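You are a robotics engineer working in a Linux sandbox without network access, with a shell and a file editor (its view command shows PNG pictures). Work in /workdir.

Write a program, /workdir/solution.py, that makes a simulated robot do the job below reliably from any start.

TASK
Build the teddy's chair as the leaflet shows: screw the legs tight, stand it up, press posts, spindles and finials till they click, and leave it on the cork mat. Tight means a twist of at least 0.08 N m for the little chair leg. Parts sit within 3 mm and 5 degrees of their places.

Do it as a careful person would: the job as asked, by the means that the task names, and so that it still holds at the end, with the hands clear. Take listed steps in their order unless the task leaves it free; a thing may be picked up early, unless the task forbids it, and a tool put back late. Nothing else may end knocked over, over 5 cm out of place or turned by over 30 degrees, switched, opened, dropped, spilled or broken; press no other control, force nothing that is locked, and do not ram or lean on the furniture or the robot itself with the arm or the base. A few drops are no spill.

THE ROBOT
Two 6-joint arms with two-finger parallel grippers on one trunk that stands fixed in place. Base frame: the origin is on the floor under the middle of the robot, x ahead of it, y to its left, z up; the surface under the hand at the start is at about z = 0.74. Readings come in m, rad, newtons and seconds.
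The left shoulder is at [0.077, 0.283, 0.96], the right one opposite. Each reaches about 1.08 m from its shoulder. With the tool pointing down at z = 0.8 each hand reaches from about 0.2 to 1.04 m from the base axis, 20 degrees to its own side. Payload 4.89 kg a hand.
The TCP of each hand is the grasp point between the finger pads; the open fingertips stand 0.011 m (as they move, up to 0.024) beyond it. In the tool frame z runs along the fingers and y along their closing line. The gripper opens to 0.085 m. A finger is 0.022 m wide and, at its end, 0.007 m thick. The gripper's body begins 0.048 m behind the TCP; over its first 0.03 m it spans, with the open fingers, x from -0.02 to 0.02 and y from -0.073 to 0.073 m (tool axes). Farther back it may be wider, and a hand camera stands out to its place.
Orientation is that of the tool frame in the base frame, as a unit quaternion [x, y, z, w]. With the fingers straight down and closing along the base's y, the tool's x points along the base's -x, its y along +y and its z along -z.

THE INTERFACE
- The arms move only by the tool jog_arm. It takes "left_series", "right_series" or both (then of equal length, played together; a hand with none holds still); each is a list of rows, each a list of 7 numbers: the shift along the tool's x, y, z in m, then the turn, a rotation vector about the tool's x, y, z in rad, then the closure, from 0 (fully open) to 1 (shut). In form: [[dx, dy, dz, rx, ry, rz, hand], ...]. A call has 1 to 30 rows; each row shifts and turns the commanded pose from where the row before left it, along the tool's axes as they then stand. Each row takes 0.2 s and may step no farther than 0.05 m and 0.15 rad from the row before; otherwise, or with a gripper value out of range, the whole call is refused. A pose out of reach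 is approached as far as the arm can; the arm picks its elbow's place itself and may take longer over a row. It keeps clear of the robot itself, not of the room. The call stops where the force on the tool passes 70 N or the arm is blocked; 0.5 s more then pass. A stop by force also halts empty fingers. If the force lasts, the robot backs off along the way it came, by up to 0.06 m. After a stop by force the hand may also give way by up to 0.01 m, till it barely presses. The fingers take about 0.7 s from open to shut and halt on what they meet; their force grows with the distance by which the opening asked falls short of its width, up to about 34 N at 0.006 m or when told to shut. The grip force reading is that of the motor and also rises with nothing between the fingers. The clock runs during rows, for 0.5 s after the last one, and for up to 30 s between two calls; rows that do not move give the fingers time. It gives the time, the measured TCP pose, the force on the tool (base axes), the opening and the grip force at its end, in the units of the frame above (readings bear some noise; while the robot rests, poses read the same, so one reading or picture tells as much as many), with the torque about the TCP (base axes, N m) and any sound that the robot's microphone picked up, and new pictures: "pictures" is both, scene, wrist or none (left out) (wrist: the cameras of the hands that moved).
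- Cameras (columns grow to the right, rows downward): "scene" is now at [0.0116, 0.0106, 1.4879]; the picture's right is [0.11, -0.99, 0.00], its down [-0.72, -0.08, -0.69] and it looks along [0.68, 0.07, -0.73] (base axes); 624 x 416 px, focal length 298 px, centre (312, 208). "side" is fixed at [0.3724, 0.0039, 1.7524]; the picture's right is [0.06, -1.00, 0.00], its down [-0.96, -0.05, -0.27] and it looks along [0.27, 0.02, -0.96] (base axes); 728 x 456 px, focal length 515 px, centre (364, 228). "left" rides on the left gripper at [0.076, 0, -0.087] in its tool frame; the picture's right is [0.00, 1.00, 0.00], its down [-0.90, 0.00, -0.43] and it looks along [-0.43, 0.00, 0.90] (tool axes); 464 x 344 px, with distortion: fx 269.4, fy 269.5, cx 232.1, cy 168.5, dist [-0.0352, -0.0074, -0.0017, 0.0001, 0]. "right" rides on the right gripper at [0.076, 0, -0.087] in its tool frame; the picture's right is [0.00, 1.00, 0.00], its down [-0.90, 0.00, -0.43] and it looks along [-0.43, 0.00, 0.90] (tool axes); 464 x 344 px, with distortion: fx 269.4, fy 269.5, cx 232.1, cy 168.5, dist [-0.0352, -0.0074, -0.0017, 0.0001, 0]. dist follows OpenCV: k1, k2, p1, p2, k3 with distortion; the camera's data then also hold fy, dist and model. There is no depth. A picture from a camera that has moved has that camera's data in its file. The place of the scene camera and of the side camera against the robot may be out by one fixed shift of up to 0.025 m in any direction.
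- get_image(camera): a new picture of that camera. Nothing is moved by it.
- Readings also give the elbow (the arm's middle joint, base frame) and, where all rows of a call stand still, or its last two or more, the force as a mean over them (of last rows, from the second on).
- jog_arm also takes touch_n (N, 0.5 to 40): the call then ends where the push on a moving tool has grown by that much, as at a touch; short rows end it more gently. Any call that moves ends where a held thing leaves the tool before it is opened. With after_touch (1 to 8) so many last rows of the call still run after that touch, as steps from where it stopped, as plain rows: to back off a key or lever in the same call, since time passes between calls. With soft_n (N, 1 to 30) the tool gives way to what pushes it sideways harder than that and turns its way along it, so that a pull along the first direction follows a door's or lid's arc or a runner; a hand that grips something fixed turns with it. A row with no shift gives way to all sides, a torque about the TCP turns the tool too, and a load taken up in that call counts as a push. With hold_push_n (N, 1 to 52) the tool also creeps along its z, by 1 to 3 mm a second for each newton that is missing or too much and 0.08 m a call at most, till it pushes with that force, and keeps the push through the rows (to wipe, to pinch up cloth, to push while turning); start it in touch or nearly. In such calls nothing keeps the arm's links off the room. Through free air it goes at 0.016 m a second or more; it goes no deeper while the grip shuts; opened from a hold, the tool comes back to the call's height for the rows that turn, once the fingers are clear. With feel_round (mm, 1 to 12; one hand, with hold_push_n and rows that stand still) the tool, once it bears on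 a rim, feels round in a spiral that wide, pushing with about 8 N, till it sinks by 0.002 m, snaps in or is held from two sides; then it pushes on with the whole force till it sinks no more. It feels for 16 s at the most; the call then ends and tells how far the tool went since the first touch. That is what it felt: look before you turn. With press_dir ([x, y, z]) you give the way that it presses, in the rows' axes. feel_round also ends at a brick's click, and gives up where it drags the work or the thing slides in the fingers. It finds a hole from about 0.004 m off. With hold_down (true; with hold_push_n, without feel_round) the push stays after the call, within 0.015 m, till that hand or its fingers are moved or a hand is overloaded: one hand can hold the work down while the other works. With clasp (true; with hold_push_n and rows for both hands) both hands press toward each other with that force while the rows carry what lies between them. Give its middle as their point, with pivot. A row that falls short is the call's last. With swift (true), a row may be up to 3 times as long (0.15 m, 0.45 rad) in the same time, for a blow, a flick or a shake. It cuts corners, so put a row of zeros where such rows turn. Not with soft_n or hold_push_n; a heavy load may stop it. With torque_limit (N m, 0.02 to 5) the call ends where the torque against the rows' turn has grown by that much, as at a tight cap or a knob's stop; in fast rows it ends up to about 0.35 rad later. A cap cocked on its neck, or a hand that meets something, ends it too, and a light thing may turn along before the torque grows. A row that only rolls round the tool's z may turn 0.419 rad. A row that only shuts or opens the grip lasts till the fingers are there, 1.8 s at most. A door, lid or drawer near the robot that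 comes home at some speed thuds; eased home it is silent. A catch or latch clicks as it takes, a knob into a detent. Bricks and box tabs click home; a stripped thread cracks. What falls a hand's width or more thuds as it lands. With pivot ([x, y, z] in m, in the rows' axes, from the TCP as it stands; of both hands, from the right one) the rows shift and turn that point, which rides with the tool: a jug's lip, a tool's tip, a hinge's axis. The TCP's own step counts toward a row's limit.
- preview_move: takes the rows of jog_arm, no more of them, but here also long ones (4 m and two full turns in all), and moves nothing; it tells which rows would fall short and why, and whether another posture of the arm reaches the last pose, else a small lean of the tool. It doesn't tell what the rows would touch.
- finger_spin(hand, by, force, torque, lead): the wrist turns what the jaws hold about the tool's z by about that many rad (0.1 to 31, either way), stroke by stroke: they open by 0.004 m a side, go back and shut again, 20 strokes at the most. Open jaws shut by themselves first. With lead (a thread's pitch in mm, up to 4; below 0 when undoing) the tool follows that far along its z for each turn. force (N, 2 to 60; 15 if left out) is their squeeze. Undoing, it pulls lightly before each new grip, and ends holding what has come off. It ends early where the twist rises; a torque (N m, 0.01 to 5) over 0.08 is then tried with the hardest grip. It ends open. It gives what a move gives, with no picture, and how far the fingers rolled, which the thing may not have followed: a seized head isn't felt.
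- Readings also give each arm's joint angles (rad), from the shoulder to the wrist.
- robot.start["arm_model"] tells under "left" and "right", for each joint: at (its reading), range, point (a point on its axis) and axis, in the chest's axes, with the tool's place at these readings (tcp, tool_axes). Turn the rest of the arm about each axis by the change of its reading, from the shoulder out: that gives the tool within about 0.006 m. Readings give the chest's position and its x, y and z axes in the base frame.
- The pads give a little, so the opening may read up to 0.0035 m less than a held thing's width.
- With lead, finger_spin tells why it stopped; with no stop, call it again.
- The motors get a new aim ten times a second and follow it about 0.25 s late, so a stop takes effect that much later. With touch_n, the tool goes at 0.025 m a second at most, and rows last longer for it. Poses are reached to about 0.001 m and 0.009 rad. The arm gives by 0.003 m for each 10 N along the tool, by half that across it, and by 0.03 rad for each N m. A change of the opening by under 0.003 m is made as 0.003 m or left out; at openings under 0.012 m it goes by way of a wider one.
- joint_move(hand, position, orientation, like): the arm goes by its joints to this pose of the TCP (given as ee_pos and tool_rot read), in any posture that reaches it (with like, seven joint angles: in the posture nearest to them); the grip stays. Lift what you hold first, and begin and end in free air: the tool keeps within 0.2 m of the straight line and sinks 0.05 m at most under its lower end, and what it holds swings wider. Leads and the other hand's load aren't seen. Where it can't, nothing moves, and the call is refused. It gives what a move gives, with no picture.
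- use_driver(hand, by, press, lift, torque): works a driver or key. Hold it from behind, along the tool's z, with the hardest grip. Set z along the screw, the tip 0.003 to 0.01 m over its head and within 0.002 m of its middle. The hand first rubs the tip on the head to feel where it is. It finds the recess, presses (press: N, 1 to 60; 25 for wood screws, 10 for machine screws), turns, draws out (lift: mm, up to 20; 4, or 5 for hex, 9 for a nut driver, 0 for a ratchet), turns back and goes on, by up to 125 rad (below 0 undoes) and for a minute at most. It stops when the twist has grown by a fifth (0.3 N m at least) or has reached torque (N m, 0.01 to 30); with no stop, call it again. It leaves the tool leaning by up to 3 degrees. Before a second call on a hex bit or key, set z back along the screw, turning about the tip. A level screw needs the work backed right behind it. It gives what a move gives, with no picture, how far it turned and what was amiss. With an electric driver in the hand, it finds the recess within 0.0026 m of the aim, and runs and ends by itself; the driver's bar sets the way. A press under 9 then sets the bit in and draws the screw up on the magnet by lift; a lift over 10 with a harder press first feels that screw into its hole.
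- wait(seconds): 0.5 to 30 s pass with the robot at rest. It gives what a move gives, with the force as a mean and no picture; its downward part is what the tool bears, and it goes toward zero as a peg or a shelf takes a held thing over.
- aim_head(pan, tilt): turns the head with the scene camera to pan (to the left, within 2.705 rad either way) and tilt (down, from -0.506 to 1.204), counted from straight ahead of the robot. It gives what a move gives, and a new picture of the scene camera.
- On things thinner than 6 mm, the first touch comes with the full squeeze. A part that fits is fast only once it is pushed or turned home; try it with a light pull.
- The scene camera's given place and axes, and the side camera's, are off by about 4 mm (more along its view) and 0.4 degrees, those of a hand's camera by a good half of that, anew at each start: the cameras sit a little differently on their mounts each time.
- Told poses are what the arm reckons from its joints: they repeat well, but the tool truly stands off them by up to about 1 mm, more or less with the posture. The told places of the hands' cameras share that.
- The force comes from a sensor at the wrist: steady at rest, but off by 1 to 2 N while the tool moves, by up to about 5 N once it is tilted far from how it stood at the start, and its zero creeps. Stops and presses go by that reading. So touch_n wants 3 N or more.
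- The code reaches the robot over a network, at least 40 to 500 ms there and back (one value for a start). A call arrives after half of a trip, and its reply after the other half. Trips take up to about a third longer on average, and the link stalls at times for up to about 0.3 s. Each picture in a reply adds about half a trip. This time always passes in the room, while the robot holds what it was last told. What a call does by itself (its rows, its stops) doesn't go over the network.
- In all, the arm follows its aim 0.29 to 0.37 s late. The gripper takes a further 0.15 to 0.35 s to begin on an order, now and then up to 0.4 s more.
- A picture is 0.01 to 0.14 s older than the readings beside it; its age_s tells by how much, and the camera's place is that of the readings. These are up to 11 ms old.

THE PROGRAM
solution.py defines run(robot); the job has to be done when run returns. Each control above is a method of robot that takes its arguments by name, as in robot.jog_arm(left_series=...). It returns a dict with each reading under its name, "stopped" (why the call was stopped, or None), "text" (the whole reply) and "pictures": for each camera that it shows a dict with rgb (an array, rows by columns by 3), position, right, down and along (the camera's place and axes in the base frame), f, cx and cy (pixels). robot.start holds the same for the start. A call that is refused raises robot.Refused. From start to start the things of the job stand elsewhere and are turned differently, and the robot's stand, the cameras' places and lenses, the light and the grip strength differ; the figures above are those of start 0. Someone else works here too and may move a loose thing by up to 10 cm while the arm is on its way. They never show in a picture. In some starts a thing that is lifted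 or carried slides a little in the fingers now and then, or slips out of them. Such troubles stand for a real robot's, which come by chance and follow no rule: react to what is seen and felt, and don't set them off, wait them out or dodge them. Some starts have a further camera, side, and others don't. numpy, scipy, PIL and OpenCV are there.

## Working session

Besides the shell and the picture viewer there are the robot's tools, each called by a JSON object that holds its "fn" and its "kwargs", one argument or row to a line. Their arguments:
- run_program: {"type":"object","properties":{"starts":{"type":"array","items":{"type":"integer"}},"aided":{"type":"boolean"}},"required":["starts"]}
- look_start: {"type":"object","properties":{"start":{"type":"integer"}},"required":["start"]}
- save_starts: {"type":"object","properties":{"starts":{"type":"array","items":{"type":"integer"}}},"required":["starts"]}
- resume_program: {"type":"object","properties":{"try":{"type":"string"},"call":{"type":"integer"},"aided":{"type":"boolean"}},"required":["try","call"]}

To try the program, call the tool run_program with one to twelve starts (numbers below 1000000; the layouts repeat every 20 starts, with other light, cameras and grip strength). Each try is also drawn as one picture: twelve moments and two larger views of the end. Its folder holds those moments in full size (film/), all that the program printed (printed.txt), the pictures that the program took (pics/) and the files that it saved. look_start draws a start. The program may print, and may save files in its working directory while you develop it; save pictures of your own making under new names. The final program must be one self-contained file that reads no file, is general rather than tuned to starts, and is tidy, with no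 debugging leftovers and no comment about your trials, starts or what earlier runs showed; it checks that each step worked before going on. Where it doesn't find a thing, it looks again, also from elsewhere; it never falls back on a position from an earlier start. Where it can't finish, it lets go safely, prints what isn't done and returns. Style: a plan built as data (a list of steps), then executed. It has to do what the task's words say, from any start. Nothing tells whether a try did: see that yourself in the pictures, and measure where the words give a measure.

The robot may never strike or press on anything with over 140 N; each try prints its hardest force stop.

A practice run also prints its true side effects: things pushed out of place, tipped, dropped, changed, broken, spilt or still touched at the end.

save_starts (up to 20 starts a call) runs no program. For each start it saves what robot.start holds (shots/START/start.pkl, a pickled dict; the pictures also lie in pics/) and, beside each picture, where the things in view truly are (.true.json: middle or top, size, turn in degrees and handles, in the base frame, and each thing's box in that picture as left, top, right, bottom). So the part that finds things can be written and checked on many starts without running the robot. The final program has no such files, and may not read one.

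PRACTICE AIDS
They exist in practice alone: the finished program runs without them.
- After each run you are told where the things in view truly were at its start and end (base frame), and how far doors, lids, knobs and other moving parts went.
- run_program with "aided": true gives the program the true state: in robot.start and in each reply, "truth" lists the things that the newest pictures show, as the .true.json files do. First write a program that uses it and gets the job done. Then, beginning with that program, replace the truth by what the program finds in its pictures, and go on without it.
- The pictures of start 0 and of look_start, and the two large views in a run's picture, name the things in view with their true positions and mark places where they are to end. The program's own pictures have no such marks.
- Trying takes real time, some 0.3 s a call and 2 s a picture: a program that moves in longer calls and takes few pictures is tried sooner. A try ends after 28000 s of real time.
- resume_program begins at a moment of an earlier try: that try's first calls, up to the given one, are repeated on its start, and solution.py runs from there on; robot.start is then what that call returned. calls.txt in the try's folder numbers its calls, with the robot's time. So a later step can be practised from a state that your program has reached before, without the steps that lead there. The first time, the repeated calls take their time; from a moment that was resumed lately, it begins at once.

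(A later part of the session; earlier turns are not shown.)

```bash
cd /workdir && python3 dev/final.py && python3 dev/lint.py solution.py; ls runs | tail -5; sed -n 1,520p solution.py
```

```text
attributes never read set()
/workdir/solution.py 2480 lines
unknown attributes set()
048_start56
049_start38
050_start41
051_start52
052_start48
"""Builds the teddy's chair with two arms, guided by the hand cameras and the wrist sensors."""

import itertools
import re
from collections import namedtuple
from functools import cached_property, lru_cache

import cv2
import numpy as np
from scipy.ndimage import gaussian_filter1d, map_coordinates
from scipy.optimize import least_squares
from scipy.spatial.distance import cdist
from scipy.spatial.transform import Rotation, Slerp

MM = 0.001
UP = np.array([0.0, 0.0, 1.0])


class Trouble(Exception):
    """A step did not work."""


def check(condition, complaint):
    if not condition:
        raise Trouble(complaint)


# ---------------------------------------------------------------- geometry

def turn(axis, degrees):
    return Rotation.from_euler(axis, degrees, degrees=True).as_matrix()


def unit(vectors):
    return vectors / np.linalg.norm(vectors, axis=-1, keepdims=True)


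def mm(*values):
    return np.array(values, float) * MM


def wrap(degrees, period=360.0):
    return (degrees + period / 2) % period - period / 2


class Frame:
    """A place and a set of axes; calling it takes local points to the outer frame."""

    def __init__(self, origin=(0.0, 0.0, 0.0), axes=np.eye(3)):
        self.origin = np.array(origin, float)
        self.axes = np.array(axes, float)

    @classmethod
    def level(cls, origin, yaw=0.0):
        return cls(origin, turn("z", yaw))

    def __call__(self, points):
        return np.asarray(points, float) @ self.axes.T + self.origin

    def __matmul__(self, other):
        return Frame(self(other.origin), self.axes @ other.axes)

    def local(self, points):
        return (np.asarray(points, float) - self.origin) @ self.axes

    def inverse(self):
        return Frame(-self.origin @ self.axes, self.axes.T)

    def shifted(self, shift):
        return Frame(self.origin + shift, self.axes)

    def raised(self, height):
        return self.shifted(UP * height)

    def at_height(self, z):
        return self.raised(z - self.origin[2])

    def turned(self, axis, degrees):
        return Frame(self.origin, self.axes @ turn(axis, degrees))

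    def backed(self, distance):
        return self.shifted(-distance * self.axes[:, 2])

    def angle_to(self, other):
        return np.degrees(Rotation.from_matrix(self.axes.T @ other.axes).magnitude())

    def distance_to(self, other):
        return np.linalg.norm(self.origin - other.origin)

    @property
    def yaw(self):
        return np.degrees(np.arctan2(-self.axes[0, 1], self.axes[1, 1]))

    @property
    def tilt(self):
        return np.degrees(np.arccos(np.clip(self.axes[2, 2], -1, 1)))


def pointing_down(yaw=0.0, pitch=0.0):
    """Tool axes with the camera looking toward yaw and the fingers swung that way by pitch."""
    return turn("z", yaw) @ turn("y", 180 - pitch)


# ---------------------------------------------------------------- pictures

CAMERA_PLACE = mm(76, 0, -87)
CAMERA_AXES = np.array([[0, 1, 0], [-0.90254, 0, -0.43061], [-0.43061, 0, 0.90254]]).T
GAZE = turn("y", -19.5) @ UP
RED = np.array([1.0, 0.0, 0.0])
WARM = np.array([1.0, 0.0, -1.0])


def outlook(point, yaw, pitch, distance):
    """The tool's frame from which its camera sees the point at this distance, clear of the fingers."""
    axes = pointing_down(yaw, pitch)
    return Frame(point - axes @ (CAMERA_PLACE + distance * GAZE), axes)


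class View:
    """A picture with its camera. A hand camera's view also knows the tool and its opening."""

    def __init__(self, picture, tool=None, mount=None, opening=None):
        self.rgb = np.asarray(picture["rgb"], np.float32)
        self.focal = np.array([picture["f"], picture.get("fy", picture["f"])])
        self.centre = np.array([picture["cx"], picture["cy"]])
        self.lens = np.array(picture.get("dist", np.zeros(5)), float)
        axes = np.array([picture[key] for key in ("right", "down", "along")], float).T
        self.camera = Frame(picture["position"], Rotation.from_matrix(axes).as_matrix())
        self.tool, self.opening = None, opening
        if tool is not None:
            self.tool = Frame(tool.origin, self.camera.axes @ CAMERA_AXES.T)
            self.camera = self.tool @ mount

    def project(self, points, camera=None):
        local = (camera or self.camera).local(points)
        depth = np.maximum(local[..., 2], 1e-6)
        x, y = np.clip(local[..., 0] / depth, -2, 2), np.clip(local[..., 1] / depth, -2, 2)
        k1, k2, p1, p2, k3 = self.lens
        square = x * x + y * y
        gain = 1 + np.minimum(square, 2) * (k1 + np.minimum(square, 2) * (k2 + k3))
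        bent = np.stack([x * gain + 2 * p1 * x * y + p2 * (square + 2 * x * x),
                         y * gain + p1 * (square + 2 * y * y) + 2 * p2 * x * y], axis=-1)
        return self.centre + self.focal * bent

    def colours(self, points):
        pixels = self.project(points)
        where = [pixels[..., 1], pixels[..., 0]]
        return np.stack([map_coordinates(self.rgb[..., c], where, order=1, mode="nearest")
                         for c in range(3)], axis=-1)

    def shows(self, points, margin=2):
        """Whether the points lie in the picture and are not behind the fingers."""
        pixels = self.project(points)
        size = np.array(self.rgb.shape[1::-1]) - 1
        seen = np.all((pixels >= margin) & (pixels <= size - margin), axis=-1)
        if self.tool is None:
            return seen
        eye = self.tool.local(self.camera.origin)
        ray = self.tool.local(points) - eye
        for face in mm(13, 0, -13):
            share = (face - eye[0]) / np.minimum(ray[..., 0], -1e-6)
            side = np.abs(eye[1] + share * ray[..., 1]) - self.opening / 2
            back = 27 * MM - (eye[2] + share * ray[..., 2])
            seen &= ~((share < 1) & (back > 0) & (side > -2 * MM) & (side < 12 * MM + 0.7 * back))
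        return seen

    def rays(self, pixels):
        matrix = np.array([[self.focal[0], 0, self.centre[0]], [0, self.focal[1], self.centre[1]], [0, 0, 1]])
        flat = cv2.undistortPoints(np.array(pixels, float).reshape(-1, 1, 2), matrix, self.lens)[:, 0]
        return unit(np.c_[flat, np.ones(len(flat))] @ self.camera.axes.T).reshape(*np.shape(pixels)[:-1], 3)

    @cached_property
    def all_rays(self):
        return self.rays(np.stack(np.indices(self.rgb.shape[:2])[::-1], axis=-1))

    @cached_property
    def clear(self):
        """For each pixel, whether it shows the room and not the fingers."""
        return self.shows(self.camera.origin + 0.3 * self.all_rays)

    @cached_property
    def edges(self):
        """For each pixel a complex number: up to 1 at a clear edge, at twice its normal's angle."""
        logs = cv2.GaussianBlur(np.log(self.rgb + 16), (0, 0), 0.8)
        slope = np.gradient(logs, axis=1) + 1j * np.gradient(logs, axis=0)
        field = np.sum(slope ** 2, axis=-1) / (np.sum(np.abs(slope) ** 2, axis=-1) + 0.03 ** 2) * self.clear
        real, imaginary = (cv2.GaussianBlur(part, (0, 0), 0.7) for part in (field.real, field.imag))
        return real + 1j * imaginary

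    def read(self, image, pixels):
        """The image's values at these pixels, or at its border where they lie beyond."""
        columns, rows = np.moveaxis(np.clip(np.rint(pixels), 0, np.array(image.shape[1::-1]) - 1).astype(int), -1, 0)
        return image[rows, columns]

    def pixel_size(self, points):
        return np.linalg.norm(points - self.camera.origin, axis=-1) / self.focal[0]


class Map:
    """A view redrawn from straight above, true to scale in the plane of its centre."""

    def __init__(self, view, centre, half, cell):
        self.cell = cell
        counts = np.round(np.broadcast_to(half, 2) / cell).astype(int)
        x, y = np.mgrid[-counts[0]:counts[0] + 1, -counts[1]:counts[1] + 1] * cell
        self.points = centre + np.stack([x, y, np.zeros_like(x)], axis=-1)
        self.rgb = view.colours(self.points)
        self.seen = view.shows(self.points)


def tints(rgb):
    """Blue and green against red, on a log scale: shade hardly changes them."""
    logs = np.log(rgb + 6.0)
    return logs[..., 2] - logs[..., 0], logs[..., 1] - logs[..., 0]


def match_rectangle(chart, mask, size):
    """The level frame of the rectangle that best covers the mask, and the share it fills."""
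    image = np.where(chart.seen, np.where(mask, 1.0, -1.0), 0.0).astype(np.float32)
    reach = int((np.hypot(*size) / 2 + 20 * MM) / chart.cell)
    x, y = np.mgrid[-reach:reach + 1, -reach:reach + 1] * chart.cell
    best = (-np.inf, None)
    for yaw in np.arange(-90, 90, 3.0):
        cos, sin = np.cos(np.radians(yaw)), np.sin(np.radians(yaw))
        outside = np.maximum(np.abs(x * cos + y * sin) - size[0] / 2,
                             np.abs(y * cos - x * sin) - size[1] / 2)
        inner, rim = outside < 0, (outside >= 0) & (outside < 15 * MM)
        kernel = (inner / inner.sum() - 0.5 * rim / rim.sum()).astype(np.float32)
        score = cv2.filter2D(image, -1, kernel, borderType=cv2.BORDER_CONSTANT)
        peak = np.unravel_index(np.argmax(score), score.shape)
        if score[peak] > best[0]:
            best = (score[peak], Frame.level(chart.points[peak], yaw))
    return best[1], (best[0] + 0.5) / 2


# ---------------------------------------------------------------- shapes

# Points on an outline. The key is the colour mix that drops on the outer side; without a key
# any change of colour counts.
Edges = namedtuple("Edges", "points tangents outward key")


def only(edges, keep):
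    return Edges(*(column[keep] for column in edges[:3]), edges.key)


def placed_edges(shape, frame, eye):
    return [Edges(frame(edges.points), edges.tangents @ frame.axes.T, edges.outward @ frame.axes.T, edges.key)
            for edges in shape.edges(frame.local(eye))]


def box_distance(first, second):
    """The signed distance from a rectangle, given how far points lie beyond two of its sides."""
    return np.hypot(np.maximum(first, 0), np.maximum(second, 0)) + np.minimum(np.maximum(first, second), 0)


class Board:
    """A flat piece. Corners are x, y, radius, anticlockwise; holes and bores are x, y, radius.

    Holes show as dark spots, while the room is seen through bores. Pegs are shapes with frames.
    """

    def __init__(self, corners, bottom, top, holes=(), bores=(), pegs=(), key=None, spacing=4 * MM):
        self.bottom, self.top = bottom, top
        self.centre = UP * (bottom + top) / 2
        self.half = np.r_[corners[:, :2].max(axis=0), (top - bottom) / 2]
        self.rounding = corners[:2, 2]
        self.holes, self.bores, self.pegs, self.key = holes, bores, pegs, key
        middles = corners[:, :2] - np.sign(corners[:, :2]) * corners[:, 2:]
        rim = []
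        for k, radius in enumerate(corners[:, 2]):
            start = np.arctan2(*np.sign(corners[k, 1::-1])) - np.pi / 4
            for angle in np.arange(start, start + np.pi / 2, spacing / radius):
                normal = np.array([np.cos(angle), np.sin(angle)])
                rim.append([*middles[k] + radius * normal, top, *normal, 0])
            normal = np.array([-np.sin(start), np.cos(start)])
            first, last = (middles[n % 4] + corners[n % 4, 2] * normal for n in (k, k + 1))
            for share in np.arange(0, 1, spacing / np.linalg.norm(last - first)):
                rim.append([*first + share * (last - first), top, *normal, 0])
        self.rim, self.normals = np.split(np.array(rim), 2, axis=1)
        self.side = self.rim[self.normals[:, 1] > 1e-6][:, :2].T
        self.side = self.side[:, np.argsort(self.side[0])]

    @staticmethod
    def ring(x, y, radius, z, key):
        angles = np.linspace(0, 2 * np.pi, int(6 * radius / MM), endpoint=False)
        radial = np.c_[np.cos(angles), np.sin(angles), np.zeros(len(angles))]
        return Edges([x, y, z] + radius * radial, np.cross(UP, radial), -radial, key)

    def edges(self, eye):
        points = self.rim.copy()
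        points[np.sum((eye - points) * self.normals, axis=1) > 0, 2] = self.bottom
        found = [Edges(points, np.cross(UP, self.normals), self.normals, self.key)]
        found += [self.ring(*hole, self.top, RED) for hole in self.holes]
        for bore in self.bores:
            upper, lower = (self.ring(*bore, z, None) for z in (self.top, self.bottom))
            found.append(only(upper, np.sum((eye - upper.points) * upper.outward, axis=1) < 0))
            found.append(lower)
        for peg in self.pegs:
            found += placed_edges(*peg, eye)
        return found

    def distance(self, points):
        excess = np.abs(points - self.centre) - self.half
        radius = np.where(points[..., 0] > 0, *self.rounding)
        return box_distance(box_distance(excess[..., 0] + radius, excess[..., 1] + radius) - radius, excess[..., 2])

    def holds(self, points, margin):
        x, y, z = np.moveaxis(points, -1, 0)
        inside = (np.abs(y) < np.interp(x, *self.side, -1, -1) + margin)
        inside &= (z > self.bottom - margin) & (z < self.top + margin)
        for across, along, bore in self.bores:
            inside &= np.hypot(x - across, y - along) > bore - margin
        return inside


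class Lathe:
    """A turned piece. The profile lists height and radius from the bottom up."""

    def __init__(self, profile, spacing=2.5 * MM):
        self.heights, self.radii = np.transpose(profile)
        self.bottom, self.top, self.spacing = self.heights[0], self.heights[-1], spacing
        self.centre = UP * (self.bottom + self.top) / 2
        self.half = np.array([self.radii.max(), self.radii.max(), (self.top - self.bottom) / 2])
        path = np.array([[self.bottom, 0], *profile, [self.top, 0]])
        along = np.r_[0, np.cumsum(np.linalg.norm(np.diff(path, axis=0), axis=1))]
        fine = np.arange(0, along[-1], 0.02 * MM)
        z, r = (gaussian_filter1d(np.interp(fine, along, column), 20) for column in path.T)
        lean = np.arctan2(-np.gradient(r), np.gradient(z))
        effort = (0.7 * fine + 30 * MM * np.r_[0, np.cumsum(np.abs(np.diff(lean)))]) / spacing
        picks = np.searchsorted(effort, np.arange(1, effort[-1] - 1))
        self.path = z[picks], r[picks], lean[picks]

    def edges(self, eye):
        z, r, lean = self.path
        cosine = (r + np.tan(lean) * (z - eye[2])) / np.hypot(*eye[:2])
        k = np.tile(np.flatnonzero(np.abs(cosine) < 1), 2)
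        angle = np.arctan2(eye[1], eye[0]) + np.arccos(cosine[k]) * np.repeat([1, -1], len(k) // 2)
        radial = np.c_[np.cos(angle), np.sin(angle), np.zeros(len(k))]
        points = r[k, None] * radial + z[k, None] * UP
        outward = np.cos(lean[k, None]) * radial + np.sin(lean[k, None]) * UP
        spread = np.unique(np.round(points / self.spacing), axis=0, return_index=True)[1]
        return [only(Edges(points, np.cross(outward, unit(points - eye)), outward, None), spread)]

    def distance(self, points):
        return box_distance(np.hypot(points[..., 0], points[..., 1]) - self.half[0],
                            np.abs(points[..., 2] - self.centre[2]) - self.half[2])

    def holds(self, points, margin):
        radius = np.interp(points[..., 2], self.heights, self.radii + margin, 0, 0)
        return np.hypot(points[..., 0], points[..., 1]) < radius


class Model:
    """Shapes at their frames, and blinds: solids in the base frame that hide what lies behind them."""

    SIGHT = np.r_[mm(*np.arange(-14, 14, 0.7)), mm(*np.arange(14, 240, 3))]

    def __init__(self, members, blinds=(), groups=slice(None)):
        self.members, self.blinds, self.groups = list(members), list(blinds), groups

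    @classmethod
    def of(cls, shape, blinds=(), groups=slice(None)):
        return cls([(shape, Frame())], blinds, groups)

    def outline(self, frame, eye):
        """The Edges, in the model's frame, that are seen from eye when it stands at this frame."""
        eye, solids = frame.local(eye), self.members + [(shape, frame.inverse() @ at) for shape, at in self.blinds]
        return [only(edges, ~self.hidden(edges, eye, solids, own)) for own, member in enumerate(self.members)
                for edges in placed_edges(*member, eye)[self.groups]]

    def hidden(self, edges, eye, solids, own):
        starts, rays = edges.points + 0.4 * MM * edges.outward, unit(eye - edges.points)
        hidden = np.zeros(len(starts), bool)
        for k, (shape, frame) in enumerate(solids):
            behind = k == own and isinstance(shape, Lathe)
            sight = self.SIGHT if behind else self.SIGHT[self.SIGHT > 0]
            near = meets(shape, frame.local(starts), rays @ frame.axes, 2 * MM)
            lines = frame.local(starts[near])[:, None] + sight[:, None] * (rays[near] @ frame.axes)[:, None]
            hidden[near] |= shape.holds(lines, 0.0 if k == own else 0.6 * MM).any(axis=1)
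        return hidden


def box_corners(shape, frame, margin=0.0):
    return frame(shape.centre + np.array(list(itertools.product((-1, 1), repeat=3))) * (shape.half + margin))


def meets(shape, starts, rays, margin=0.0):
    """Whether rays from these starts pass through the box round the shape."""
    rays = np.where(np.abs(rays) < 1e-9, 1e-9, rays)
    middle, half = (shape.centre - starts) / rays, (shape.half + margin) / np.abs(rays)
    return np.maximum((middle - half).max(axis=-1), 0) < (middle + half).min(axis=-1)


def in_sight(solids, points, eye, margin=0.0):
    """Whether none of the solids stands between eye and the points."""
    rays = eye - points
    return ~np.any([meets(shape, frame.local(points), rays @ frame.axes, margin) for shape, frame in solids], axis=0)


def clearance(solids, points, radii=0.0):
    """The least room between balls about the points and the solids, which are shapes with frames."""
    return min((np.min(shape.distance(frame.local(points)) - radii) for shape, frame in solids), default=1.0)


def lift_needed(solids, points, radii):
    """For each row of points, how far balls about them must rise to pass over the solids."""
    lifts = []
    for shape, frame in solids:
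        heights = box_corners(shape, frame)[:, 2]
        levels = [heights.mean()] if frame.tilt < 5 else np.linspace(heights.min(), heights.max(), 5)
        beside = np.min([shape.distance(frame.local(points * [1, 1, 0] + UP * level)) for level in levels], axis=0)
        lifts.append(np.where(beside < radii, heights.max() + radii - points[..., 2], -np.inf))
    return np.max(lifts, axis=(0, 2))


# ---------------------------------------------------------------- finding shapes in pictures

Fit = namedtuple("Fit", "frame share shares")
SHIFT = (0, 1)
LEVEL = (0, 1, 5)
FLOATING = (0, 1, 2, 5)


def grid(*spans, step):
    """All shifts up to the given spans along x, y and z."""
    lines = [np.arange(-int(span / step), int(span / step) + 1) * step for span in spans]
    return np.stack(np.meshgrid(*lines), axis=-1).reshape(-1, 3)


def rate_outline(views, model, frame, shifts):
    """For each shift of the frame, how well the outline runs along edges of the views: 0 to 1."""
    total = 0.0
    for view in views:
        edges = model.outline(frame, view.camera.origin)
        points = frame(np.concatenate([e.points for e in edges]))
        tangents = np.concatenate([e.tangents for e in edges]) @ frame.axes.T
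        run = (view.project(points + MM * tangents) - view.project(points)) @ [1, 1j]
        wanted = np.exp(-2j * np.angle(run)) / max(len(run), 1)
        total -= np.concatenate([(view.read(view.edges, view.project(points + batch[:, None])) @ wanted).real
                                 for batch in np.array_split(shifts, 1 + len(shifts) // 50)])
    return total / len(views)


def search_outline(views, model, frames, shifts):
    """The best of the frames with the best of the shifts, and its rating."""
    ratings = np.array([rate_outline(views, model, frame, shifts) for frame in frames])
    k, n = np.unravel_index(np.argmax(ratings), ratings.shape)
    return frames[k].shifted(shifts[n]), ratings[k, n]


def find_level(views, model, guess, span, turning, free=LEVEL):
    """Fits a thing that stands level within span and turning (degrees) of the guess."""
    frames = [guess @ Frame.level((0, 0, 0), yaw) for yaw in np.arange(-(turning // 2), turning // 2 + 1) * 2]
    frame, _ = search_outline(views, model, frames, grid(span, span, 0, step=max(1.5 * MM, span / 40)))
    return fit_outline(views, model, frame, free if turning else SHIFT, reaches=(3, 2, 1.2))


def measure_edges(view, frame, edges, reach):
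    """For each edge point: its place, the way across it, and the offset and strength found."""
    points = frame(edges.points)
    across = unit(np.cross(points - view.camera.origin, edges.tangents @ frame.axes.T))
    across *= np.sign(np.sum(across * (edges.outward @ frame.axes.T), axis=1))[:, None]
    pixel = view.pixel_size(points)
    count = int(np.ceil(3 * reach / view.pixel_size(frame.origin))) + 2
    step = (reach / (count - 2))
    line = points[:, None] + np.arange(-count - 4, count + 5)[:, None] * step * across[:, None]
    slope = -gaussian_filter1d(view.colours(line), 1.5, axis=1, order=1)[:, 4:-4]
    slope = np.linalg.norm(slope, axis=-1) if edges.key is None else slope @ edges.key
    peak = 1 + np.argmax(slope[:, 1:-1], axis=1)
    low, mid, high = (slope[np.arange(len(peak)), peak + k] for k in (-1, 0, 1))
    bend = np.minimum(low - 2 * mid + high, -1e-6)
    offset = (peak - count + np.clip((low - high) / (2 * bend), -1, 1)) * step
    strength = np.where((mid >= low) & (mid >= high), mid * pixel / step, 0)
    seen = view.shows(line[:, count + 4 + np.array([-4, 0, 4])]).all(axis=1)
    return points, across, offset, strength, pixel, seen


def fit_outline(views, model, frame, free=LEVEL, reaches=(4, 2, 1.2), faint=3.0):
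    """Moves frame along and about the free axes (0-2, 3-5) until the model lies on edges."""
    free = list(free)
    for reach in mm(*reaches):
        found = [(k, measure_edges(view, frame, edges, reach)) for view in views
                 for k, edges in enumerate(model.outline(frame, view.camera.origin))]
        group = np.concatenate([np.full(len(m[0]), k) for k, m in found])
        points, across, offset, strength, pixel, seen = (
            np.concatenate(column) for column in zip(*(m for _, m in found)))
        usable = seen & (strength > faint)
        motion = np.c_[across, np.cross(points - frame.origin, across)]
        motion = np.c_[motion[:, :3] @ frame.axes, motion[:, 3:] @ frame.axes][:, free]
        swell = np.eye(found[-1][0] + 1)[group]
        design, wanted = np.c_[motion, swell] / pixel[:, None], offset / pixel
        prior = np.diag([1 / (10 * MM) if axis < 3 else 1 / 0.1 for axis in free]
                        + [1 / (0.15 * MM)] * swell.shape[1])
        change = np.zeros(design.shape[1])
        for width in np.geomspace(max(reach / np.median(pixel), 0.6), 0.4, 8):
            weight = usable / (1 + ((wanted - design @ change) / width) ** 2) ** 2
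            normal = design.T @ (design * weight[:, None]) + prior ** 2
            change = np.linalg.solve(normal, design.T @ (weight * wanted))
        twist = np.zeros(6)
        twist[free] = change[:len(free)]
        frame = frame @ Frame(twist[:3], Rotation.from_rotvec(twist[3:]).as_matrix())
    good = usable & (np.abs(wanted - design @ change) < 0.8)
    shares = (good @ swell) / np.maximum(seen @ swell, 0.5 * swell.sum(axis=0) + 0.1)
    return Fit(frame, good.sum() / max(seen.sum(), 0.3 * len(seen), 1), shares)


# ---------------------------------------------------------------- arms

FULL_OPENING = 85 * MM
FINGER_REACH = 24 * MM
ARM_LENGTH = 0.817
WRIST_ASIDE, WRIST_BEHIND, WRIST_ABOVE = 0.127, 0.1, 0.242
ROLL_RANGE = 168
GIVE = 0.3 * MM
SINKING_PACE = 22 * MM

# Twist is the last joint's turn from its middle in degrees, spare how much farther the arm could
# stretch, and joints are the middles of the wrist's housings.
Posture = namedtuple("Posture", "twist spare joints")
```

```bash
cd /workdir && sed -n 520,990p solution.py
```

```text
Posture = namedtuple("Posture", "twist spare joints")


# Cuts across the fingers: the way back from their tips, half the thickness, half the width when
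# shut and when open, and the radius of the balls that are set there.
HAND_CUTS = mm((0, 11, 7, 49, 1), (9, 9, 8, 50, 4), (18, 9, 10, 52, 4), (28, 9, 10, 52, 4), (38, 16, 13, 55, 4),
               (46, 16, 27, 69, 4), (56, 16, 35, 70, 4), (68, 16, 46, 70, 4), (82, 16, 58, 70, 4), (94, 16, 60, 70, 4),
               (106, 16, 44, 68, 4))


@lru_cache
def hand_balls(opening):
    """Middles and radii of balls that cover the hand at this opening, in the tool's frame."""
    balls = [mm(0, 0, -z, 41) for z in (105, 130, 155, 185)] + [mm(45, 0, -105, 20), mm(76, 0, -95, 27)]
    balls += [mm(-41, y, -z, 17) for y in (-9, 9) for z in (94, 114)]
    for back, thick, shut, spread, radius in HAND_CUTS:
        wide = shut + (spread - shut) * opening / FULL_OPENING
        sides = [np.linspace(-half, half, int(half / (5.5 * MM)) + 2) for half in (thick, wide)]
        balls += [[x, y, FINGER_REACH - back, radius] for x, y in itertools.product(*sides)]
    return np.array(balls)[:, :3], np.array(balls)[:, 3]


def hand_fits(solids, tool, opening):
    points, radii = hand_balls(opening)
    return all(clearance([solid], tool(points), radii) >= 0 for solid in solids)


def gap_between(tool, opening, other_tool, other_opening):
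    """The room between two hands."""
    (points, radii), (others, other_radii) = hand_balls(opening), hand_balls(other_opening)
    return np.min(cdist(tool(points), other_tool(others)) - radii[:, None] - other_radii)


class Body:
    """The robot, with the newest readings and the clicks heard so far."""

    def __init__(self, robot):
        self.robot = robot
        self.readings = robot.start
        self.clicks = 0

    def do(self, control, **arguments):
        try:
            reply = getattr(self.robot, control)(**arguments)
        except self.robot.Refused as refusal:
            raise Trouble(f"{control} was refused: {refusal}") from refusal
        if "time_s" in reply:
            self.readings = reply
        self.clicks += len(re.findall(r"heard:.*(?:snap|click)", reply["text"]))
        return reply


class Arm:
    """One arm. While it carries a part or has the chair, held is that thing's frame in the tool's.

    Misses counts what has gone wrong since it took its load, and dead ends are poses it was kept from.
    """

    def __init__(self, body, side):
        self.body, self.side = body, side
        self.sign = 1 if side == "left" else -1
        self.closure = float(np.clip(1 - self.opening / FULL_OPENING, 0, 1))
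        self.mount = Frame(CAMERA_PLACE, CAMERA_AXES)
        self.base = np.array([0.06, self.sign * 0.42, 0.96])
        self.load, self.held, self.has_chair = None, None, False
        self.misses, self.dead_ends = 0, []

    def reading(self, name):
        return np.array(self.body.readings[f"{self.side}_{name}"], float)

    @property
    def tool(self):
        return Frame(self.reading("ee_pos"), Rotation.from_quat(self.reading("tool_rot")).as_matrix())

    @property
    def opening(self):
        return float(self.reading("gripper_width"))

    @property
    def roll(self):
        """How far the last joint stands from its middle, as a turn about the tool's z."""
        return -self.sign * self.reading("joint angles")[6]

    @property
    def is_flipped(self):
        """Whether the wrist is folded the other way, as it is for the level hand."""
        return self.reading("joint angles")[5] < 0

    def bearing(self, point):
        """The tool's yaw over this point with the last joint in its middle."""
        x, y, _ = np.moveaxis(point - self.base, -1, 0)
        offset = np.arcsin(WRIST_ASIDE / np.maximum(np.hypot(x, y), WRIST_ASIDE))
        return np.degrees(np.arctan2(y, x) + self.sign * offset)

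    def posture(self, frame):
        """How the arm stands, elbow up, with the tool at this frame. The origin may be many points."""
        wrist = frame.backed(WRIST_ABOVE).origin
        heading = np.radians(self.bearing(wrist))
        side = np.stack([-np.sin(heading), np.cos(heading), 0 * heading], axis=-1)
        spoke = unit(np.cross(frame.axes[:, 2], side))
        knuckle = wrist - WRIST_BEHIND * spoke
        forearm = knuckle + self.sign * WRIST_ASIDE * side
        x, y, _ = np.moveaxis(-spoke @ frame.axes, -1, 0)
        return Posture(np.degrees(np.arctan2(y, x)), ARM_LENGTH - np.linalg.norm(forearm - self.base, axis=-1),
                       (wrist, knuckle, forearm))

    def spare_reach(self, points):
        """How much farther the arm could stretch with the tool pointing down at these points."""
        return self.posture(Frame(points, pointing_down())).spare

    def reaches(self, frame, twist=ROLL_RANGE):
        """Whether the arm gets there, leaving out poses like those at which it was held up before."""
        posture = self.posture(frame)
        return (abs(posture.twist) < twist and posture.spare > 8 * MM
                and not any(end.at_height(frame.origin[2]).distance_to(frame) < 25 * MM and end.angle_to(frame) < 25
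                            for end in self.dead_ends))

    def crossing(self, point):
        """How far the point lies beyond the middle, on the other arm's side."""
        return max(0.0, -self.sign * point[1] - 50 * MM)

    def within_reach(self, frame, spare=8 * MM):
        """The frame, drawn toward the arm's base as far as needed."""
        inward = unit((self.base - frame.origin) * [1, 1, 0])
        while self.posture(frame).spare < spare:
            frame = frame.shifted(inward * 2 * MM)
        return frame

    def balls(self, frame, opening):
        """Middles and radii of balls that cover the hand and the forearm with the tool at this frame."""
        points, radii = hand_balls(opening)
        wrist, knuckle, forearm = self.posture(frame).joints
        way = forearm - self.base
        bend = np.sqrt(max(0, ARM_LENGTH ** 2 - way @ way)) / 2
        elbow = self.base + way / 2 + bend * unit(np.cross(way, np.cross(UP, way)))
        joints = np.r_[np.linspace(wrist, knuckle, 3), np.linspace(knuckle, forearm, 3), np.linspace(forearm, elbow, 9)]
        return np.r_[frame(points), joints], np.r_[radii, [60 * MM] * len(joints)]

    def room(self, solids, frame, opening, shifts=np.zeros((1, 3))):
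        """The least room that the solids leave the hand and the forearm at this frame, so shifted."""
        points, radii = self.balls(frame, opening)
        return clearance(solids, points + shifts[:, None], radii)

    def row(self, shift=(0, 0, 0), spin=(0, 0, 0)):
        return [*map(float, shift), *map(float, spin), self.closure]

    def rows(self, start, end, pace=0.045, swing=0.14):
        shift = end.origin - start.origin
        spin = Rotation.from_matrix(start.axes.T @ end.axes).as_rotvec()
        needs = 1, np.linalg.norm(shift) / pace, -shift[2] / SINKING_PACE, np.linalg.norm(spin) / swing
        count = int(np.ceil(max(needs)))
        step = Rotation.from_rotvec(spin / count).as_matrix()
        rows, axes = [], start.axes
        for _ in range(count):
            rows.append(self.row(shift @ axes / count, spin / count))
            axes = axes @ step
        return rows

    def rolling(self, angle, pace=0.41):
        count = int(np.ceil(abs(angle) / pace))
        return [self.row(spin=(0, 0, angle / count)) for _ in range(count)]

    def play(self, rows, **options):
        for first in range(0, len(rows), 30):
            reply = self.body.do("jog_arm", **{f"{self.side}_series": rows[first:first + 30]}, **options)
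            if reply["stopped"]:
                break
        check("left the tool" not in reply["text"], f"the {self.side} hand lost what it held")
        return reply

    def move(self, *targets, pace=0.045, swing=0.14):
        """Through free air by way of the targets; the last must be reached."""
        rows, start, free = [], self.tool, self.reading("force")
        for target in targets:
            rows += self.rows(start, target, pace, swing)
            start = target
        for _ in range(3):
            stop = self.play(rows)["stopped"]
            if stop:
                break
            if not self.is_at(start):
                self.play([self.row()] * 3)
            if self.is_at(start):
                return
            if np.linalg.norm(self.reading("force") - free) > 12:
                stop = "it bears on something"
                break
            rows = self.rows(self.tool, start, pace, swing)
        self.dead_ends.append(start)
        raise Trouble(f"the {self.side} arm does not get to {start.origin.round(3)}: {stop or 'out of reach'}")

    def rest(self):
        self.body.do("wait", seconds=1.0)

    def is_at(self, target):
        return self.tool.distance_to(target) < 4 * MM and self.tool.angle_to(target) < 1.5

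    def yaws(self, *frames):
        """The tool's yaws at these frames, counted the way that the last joint can turn."""
        return [self.bearing(frame.origin) + self.posture(frame).twist for frame in frames]

    def route(self, target, bow):
        """Frames about 20 mm apart on a way to the target that is bowed away from the robot."""
        tool = self.tool
        way, yaws = target.origin - tool.origin, self.yaws(tool, target)
        turns = Slerp([0, 0.5, 1], Rotation.from_matrix([tool.axes, pointing_down(np.mean(yaws)), target.axes]))
        count = 3 + int(max((np.hypot(*way[:2]) + abs(bow)) / (20 * MM), np.ptp(yaws) / 20))
        return [Frame(tool.origin + share * way + [bow * np.sin(np.pi * share), 0, 0], turns(share).as_matrix())
                for share in np.linspace(0, 1, count)]

    def travel(self, target, height):
        """Up to height, across and down to target, turning the wrist the way its joint allows."""
        tool = self.tool
        start, end = (f if f.origin[2] > height - MM else self.within_reach(f.at_height(height))
                      for f in (tool, target))
        yaws = self.yaws(start, end)
        middle = Frame((start.origin + end.origin) / 2, pointing_down(np.mean(yaws)))
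        stops = [start, *([middle] if abs(yaws[1] - yaws[0]) > 130 else []), end]
        self.move(*[b for a, b in zip([tool] + stops, stops)
                    if min(a.distance_to(b), b.distance_to(target)) > MM or b is middle], target)

    def settle(self, target, point=(0, 0, 0), tolerance=0.6 * MM, tries=5):
        """Creeps on until the given point of the tool stands over its target."""
        for _ in range(tries):
            tool = self.tool
            miss = target(point) - tool(point)
            lean = Rotation.from_matrix(tool.axes.T @ target.axes).as_rotvec()
            lean[np.degrees(np.abs(lean)) < 0.45] = 0
            if np.hypot(*miss[:2]) < tolerance and abs(miss[2]) < MM and not lean.any():
                return
            axes = tool.axes @ Rotation.from_rotvec(0.7 * lean).as_matrix()
            self.play(self.rows(tool, Frame(tool(point) + 0.7 * miss - axes @ point, axes)))

    def slide(self, shift, pace, **options):
        """A straight shift of the commanded pose, in base axes."""
        tool = self.tool
        return self.play(self.rows(tool, tool.shifted(shift), pace), **options)

    def creep_to(self, target, touch=5, pace=4 * MM):
        """Slowly to the target; tells whether it touched something on the way."""
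        return bool(self.play(self.rows(self.tool, target, pace), touch_n=touch)["stopped"])

    def back_off(self, distance):
        self.slide(-distance * self.tool.axes[:, 2], 20 * MM)

    def lower_to(self, z, touch=4, pace=1.5 * MM):
        """Straight down to this height; tells whether it touched something on the way."""
        return bool(self.slide(UP * (z - self.tool.origin[2]), pace, touch_n=touch)["stopped"])

    def upward_force(self, shift=0.0):
        """The mean upward force on the tool at rest, after a small step along the tool."""
        self.play([self.row((0, 0, shift))] + [self.row()] * 3)
        return self.reading("mean force")[2]

    def push(self, force):
        self.play([self.row()] * 6, hold_push_n=force)

    def ease_off(self, free):
        """Rises until the upward force is back near what it was in free air."""
        for _ in range(4):
            load = self.reading("force")[2] - free
            if load < 3:
                break
            self.slide(UP * load * GIVE, 3 * MM)

    def aim_opening(self, opening):
        """Sets the opening that the next rows ask for."""
        self.closure = float(np.clip(1 - opening / FULL_OPENING, 0, 1))

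    def grip(self, opening):
        self.aim_opening(opening)
        self.play([self.row()])
        return self.opening

    def take_hold(self, part, frame, grip):
        """Notes how the part, which stood at frame, sits now that the fingers have centred it."""
        held = grip.inverse()
        held.origin[::2] = self.tool.local(frame.origin)[::2]
        self.load, self.held = part, part.kind.likest(held, part.kind.grip.inverse())
        part.hand, part.lost, self.misses = self.side, False, 0

    @property
    def is_empty(self):
        return self.opening < 3 * MM

    def holds_properly(self):
        return self.misses < 2 and self.load.kind.is_usual(self.held.inverse())

    def swing_to(self, target, like):
        """By the joints to target, in the posture nearest to the given angles."""
        reply = self.body.do("joint_move", hand=self.side, position=target.origin.tolist(), like=like,
                             orientation=Rotation.from_matrix(target.axes).as_quat().tolist())
        check(not reply["stopped"], f"the {self.side} arm met something: {reply['stopped']}")

    def look(self):
        reply = self.play([self.row()], pictures="wrist")
        return View(reply["pictures"][self.side], self.tool, self.mount, self.opening)


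# ---------------------------------------------------------------- the kit

TABLE = 0.74
MAT_TOP = TABLE + 4 * MM
TRAY_TOP = TABLE + 20 * MM
MAT_SIZE = mm(206, 246)
TRAY_SIZE = mm(250, 190)


def rectangle(size, radius):
    return np.array([[x * size[0] / 2, y * size[1] / 2, radius] for x, y in ((1, 1), (-1, 1), (-1, -1), (1, -1))])


MAT = Board(rectangle(MAT_SIZE, MM), TABLE - MAT_TOP, 0.0, spacing=6 * MM)
TABLE_TOP = Board(rectangle(mm(4000, 4000), MM), TABLE - 0.1, TABLE, spacing=1.0)
FINGER = Board(rectangle(mm(22, 8), MM), -20 * MM, FINGER_REACH)
HAND_SHAPE = Lathe(mm((-300, 100), (0, 100)), spacing=50 * MM)
LEAFLET = Board(rectangle(mm(297, 420), MM), -2 * MM, 0.0, key=-WARM, spacing=8 * MM)
LEAFLET_STAND = Board(rectangle(mm(297, 420), MM), -60 * MM, 0.0, spacing=30 * MM)
LEAFLET_SLANT = Frame(UP * 2 * MM, turn("y", -61.5)) @ Frame(mm(148.5, 0, 0))
LEAFLET_MODEL = Model([(LEAFLET, LEAFLET_SLANT)])
TRAY = Board(rectangle(TRAY_SIZE, 8 * MM), TABLE - TRAY_TOP, 0.0, key=-WARM, spacing=5 * MM)

# The seat's frame lies on whichever face is up, with x toward the chair's back.
SEAT_THICKNESS = 18 * MM
SEAT_CORNERS = mm([80, 85, 22], [-80, 85, 36], [-80, -85, 36], [80, -85, 22])
LEG_HOLES = mm([-42, 48, 3], [42, -48, 3], [-42, -48, 3], [42, 48, 3])
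BACK_HOLES = mm([58, -66, 5.5], [58, 66, 5.5])
FRONT_HOLES = mm([-35, -66, 5.5], [-35, 66, 5.5])
SPINDLE_HOLES = mm([58, -32, 3.5], [58, 0, 3.5], [58, 32, 3.5])
OTHER_FACE = Frame(-UP * SEAT_THICKNESS, turn("x", 180))
SEAT_UNDERSIDE = Board(SEAT_CORNERS, -SEAT_THICKNESS, 0.0, LEG_HOLES, spacing=6 * MM)
SEAT_FACE = Board(SEAT_CORNERS, -SEAT_THICKNESS, 0.0, [*BACK_HOLES, *FRONT_HOLES, *SPINDLE_HOLES], spacing=6 * MM)

POST_FOOT = [(-12, 3.2), (-8.5, 5), (0, 5), (0, 8.5), (4, 8.5), (10, 7), (24, 8.8), (45, 6.1), (53, 8.5), (60, 8.5)]
POST_HEAD = [(110, 6), (125, 6), (125, 4), (136.5, 4), (140, 2.5)]
ARMREST_HEIGHT, RAIL_HEIGHT, RAIL_THICKNESS = mm(60, 125, 26)
BIG_HOLE = mm(51.5, 0, 0)

LEG_SHAPE = Lathe(mm((-9, 3), (0, 3), (0, 10), (4, 9.8), (11, 8.2), (15, 10), (17.5, 10.2), (22, 8.7), (32, 9.6),
                     (45, 11.2), (55, 10.4), (66, 8.7), (76, 7.9), (79.5, 10.3), (83, 8.3), (88, 9.4), (125, 6.6)))
SEAT_HEIGHT = LEG_SHAPE.top + SEAT_THICKNESS
LEG_COLLAR_SHAPE = Lathe(np.c_[LEG_SHAPE.heights, LEG_SHAPE.radii][:8], 0.8 * MM)
BACK_POST_SHAPE = Lathe(mm(*POST_FOOT, (60, 6), *POST_HEAD))
POST_HEAD_SHAPE = Lathe(mm(*POST_HEAD), spacing=0.5 * MM)
ARM_POST_SHAPE = Lathe(mm(*POST_FOOT, (60, 4), (66.5, 4), (70, 2.5)), spacing=2 * MM)
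SPINDLE_SHAPE = Lathe(mm((-12, 1.6), (-9, 3), (0, 3), (0, 5), (38, 6.2), (102, 4.8), (125, 4.5), (125, 3), (130.5, 3),
                         (133.5, 1.5)))
FINIAL_SHAPE = Lathe(mm((0, 8), (4, 8), (6, 6), (11, 8.9), (15, 9.3), (19.5, 8), (23, 4.6), (24.5, 1.5)), MM)
ARMREST_SHAPE = Board(mm([64.5, 11.2, 10], [-64.5, 13.7, 12], [-64.5, -13.7, 12], [64.5, -11.2, 10]), 0.0, 10 * MM,
                      holes=mm([-41.5, 0, 4.5]), bores=mm([51.5, 0, 6.5]), spacing=3 * MM)
RAIL_PEGS = [(Lathe(mm((0, 3), (6.5, 3), (8, 2)), 1.5 * MM), Frame(mm(x, 0, 26))) for x in (-66, 66)]
RAIL_SHAPE = Board(rectangle(mm(168, 18), 6 * MM), 0.0, RAIL_THICKNESS, pegs=RAIL_PEGS, spacing=3 * MM)


class Kind:
    """A sort of part; the measures are given in mm.

    Hold is the TCP's height over its foot in the usual grip, which has the camera on its +x side.
    Width is what the jaws read there, and lead the height over its place at which it first meets
    the chair. Spots are places along its length to take it by when it lies. Slack is the room
    that is left under it in case it slides in the fingers.
    """

    def __init__(self, name, shape, hold, width, lead, spots):
        self.name, self.shape, self.spots = name, shape, mm(*spots)
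        self.hold, self.width, self.lead = mm(hold, width, lead)
        self.grip = Frame(UP * self.hold, pointing_down(180))
        self.round = isinstance(shape, Lathe)
        self.lengthwise = np.eye(3)[np.argmax(shape.half)]
        self.middle, self.length = shape.centre @ self.lengthwise, 2 * shape.half.max()
        self.stands = shape.bottom == 0
        self.slack = 22 * MM if self.stands else shape.top - self.hold + 18 * MM
        self.girth = np.median(np.interp(self.line()[:, 2], shape.heights, shape.radii) if self.round else shape.half)

    def spun(self, axis, degrees):
        """The part turned about its middle, in its own frame."""
        axes = turn(axis, degrees)
        return Frame(self.shape.centre - axes @ self.shape.centre, axes)

    def likenesses(self):
        """Turns that leave the part the same."""
        if self.round:
            return [self.spun("z", yaw) for yaw in (0, 180, 90, -90)]
        return [Frame(), self.spun("z" if self.shape.pegs else "x", 180)]

    def likest(self, frame, wanted):
        """Of the frames that put the part as this one does, the one that is turned most like wanted."""
        if self.round:
            (a, b, _), (c, d, _), _ = frame.axes.T @ wanted.axes
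            return frame.turned("z", np.degrees(np.arctan2(c - b, a + d)))
        return min((frame @ likeness for likeness in self.likenesses()), key=wanted.angle_to)

    def is_at(self, frame, place):
        """Whether the part, found at this frame, sits in this place."""
        return (np.abs(place.local(frame.origin) / [1, 1, 2]).max() < 2 * MM
                and self.likest(frame, place).angle_to(place) < 6)

    def is_usual(self, grip):
        """Whether the part can be fitted when the tool has this frame in the part's."""
        usual = self.grip.inverse()
        miss = self.grip @ self.likest(grip.inverse(), usual)
        play = (5 + (25 if self.stands else 35) * self.lengthwise) * MM
        return miss.angle_to(Frame()) < 10 and np.all(np.abs(miss.origin) < play)

    @cached_property
    def attitudes(self):
        """Turns that leave the part looking much the same."""
        if not self.round:
            return [self.spun("x", roll) @ self.spun("y", flip) for roll in range(0, 180, 15) for flip in (0, 180)]
        if self.length > 4 * self.girth:
            return [Frame(), self.spun("y", 180)]
        return [Frame(), *(self.spun("yz", (tilt, heading)) for tilt in (55, 90, 125) for heading in range(0, 360, 24))]

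    def along(self, centre, lengthwise):
        """A frame that puts its middle at this point and its length this way."""
        side = unit(np.cross(UP, lengthwise) + 1e-9 * np.cross((1, 0, 0), lengthwise))
        up = np.cross(lengthwise, side)
        axes = np.c_[-up, side, lengthwise] if self.round else np.c_[lengthwise, side, up]
        return Frame(centre - axes @ self.shape.centre, axes)

    def line(self, count=12):
        """Points from end to end along its middle."""
        return self.shape.centre + np.linspace(-1, 1, count)[:, None] * self.lengthwise * self.shape.half

    def extent(self, frame):
        """How low and how high it reaches when it is at this frame."""
        reach = np.abs(frame.axes[2]) * self.shape.half
        reach = np.hypot(*reach[:2]) + reach[2] if self.round else reach.sum()
        return frame(self.shape.centre)[2] + np.array([-reach, reach])

    def nearest_side(self, direction):
        """The way out of its long side or its top that is nearest to this one, in its own frame."""
        if self.round and direction[2] < 0.9:
            return unit(direction * [1, 1, 0])
        k = 1 + np.argmax(np.abs(direction[1:]))
        return np.eye(3)[k] * np.sign(direction[k])


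LEG = Kind("leg", LEG_SHAPE, 85, 20.4, 9, (10, 25, 42, 65, 85, 110))
BACK_POST = Kind("back post", BACK_POST_SHAPE, 97, 11.6, 12, (2, 14, 24, 52, 75, 97, 118))
ARM_POST = Kind("short post", ARM_POST_SHAPE, 42, 16.5, 12, (0, 24, 55))
ARMREST = Kind("armrest", ARMREST_SHAPE, 22, 25.5, 80, (-50, -25, 0, 25, 50))
SPINDLE = Kind("spindle", SPINDLE_SHAPE, 92, 10.6, 12, (10, 25, 42, 70, 95, 115))
RAIL = Kind("top rail", RAIL_SHAPE, 28, 17.7, 15, (-46, -20, 0, 20, 46))
FINIAL = Kind("finial", FINIAL_SHAPE, 26, 18.2, 8, (-6, 15))


class Part:
    """A part with its slot in the frame of its tray and its home in the frame of the seat.

    Stray is where it was last known to be, if not in its slot, hunts how often the table has been
    searched for it, and turned how far it is screwed in.
    """

    def __init__(self, kind, tray, slot, home):
        self.kind, self.tray, self.hand = kind, tray, tray
        self.slot, self.home = (Frame.level(mm(*pose[:3]), pose[3]) for pose in (slot, home))
        self.stray, self.hunts, self.turned = None, 0, 0.0
        self.lost = self.fitted = False


def kit():
    """All parts in the leaflet's order; slots and homes are x, y, z in mm and a yaw."""
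    return [
        Part(LEG, "left", (20, -10, 0, 180), (-42, 48, 0, 180)),
        Part(LEG, "left", (20, 55, 0, 180), (42, -48, 0, 180)),
        Part(LEG, "left", (85, -10, 0, 180), (-42, -48, 0, 180)),
        Part(LEG, "left", (85, 55, 0, 180), (42, 48, 0, 180)),
        Part(BACK_POST, "right", (90, 60, 0, 180), (58, -66, 0, 0)),
        Part(BACK_POST, "right", (90, -60, 0, 180), (58, 66, 0, 0)),
        Part(ARM_POST, "right", (-25, 60, 0, 180), (-35, -66, 0, -90)),
```

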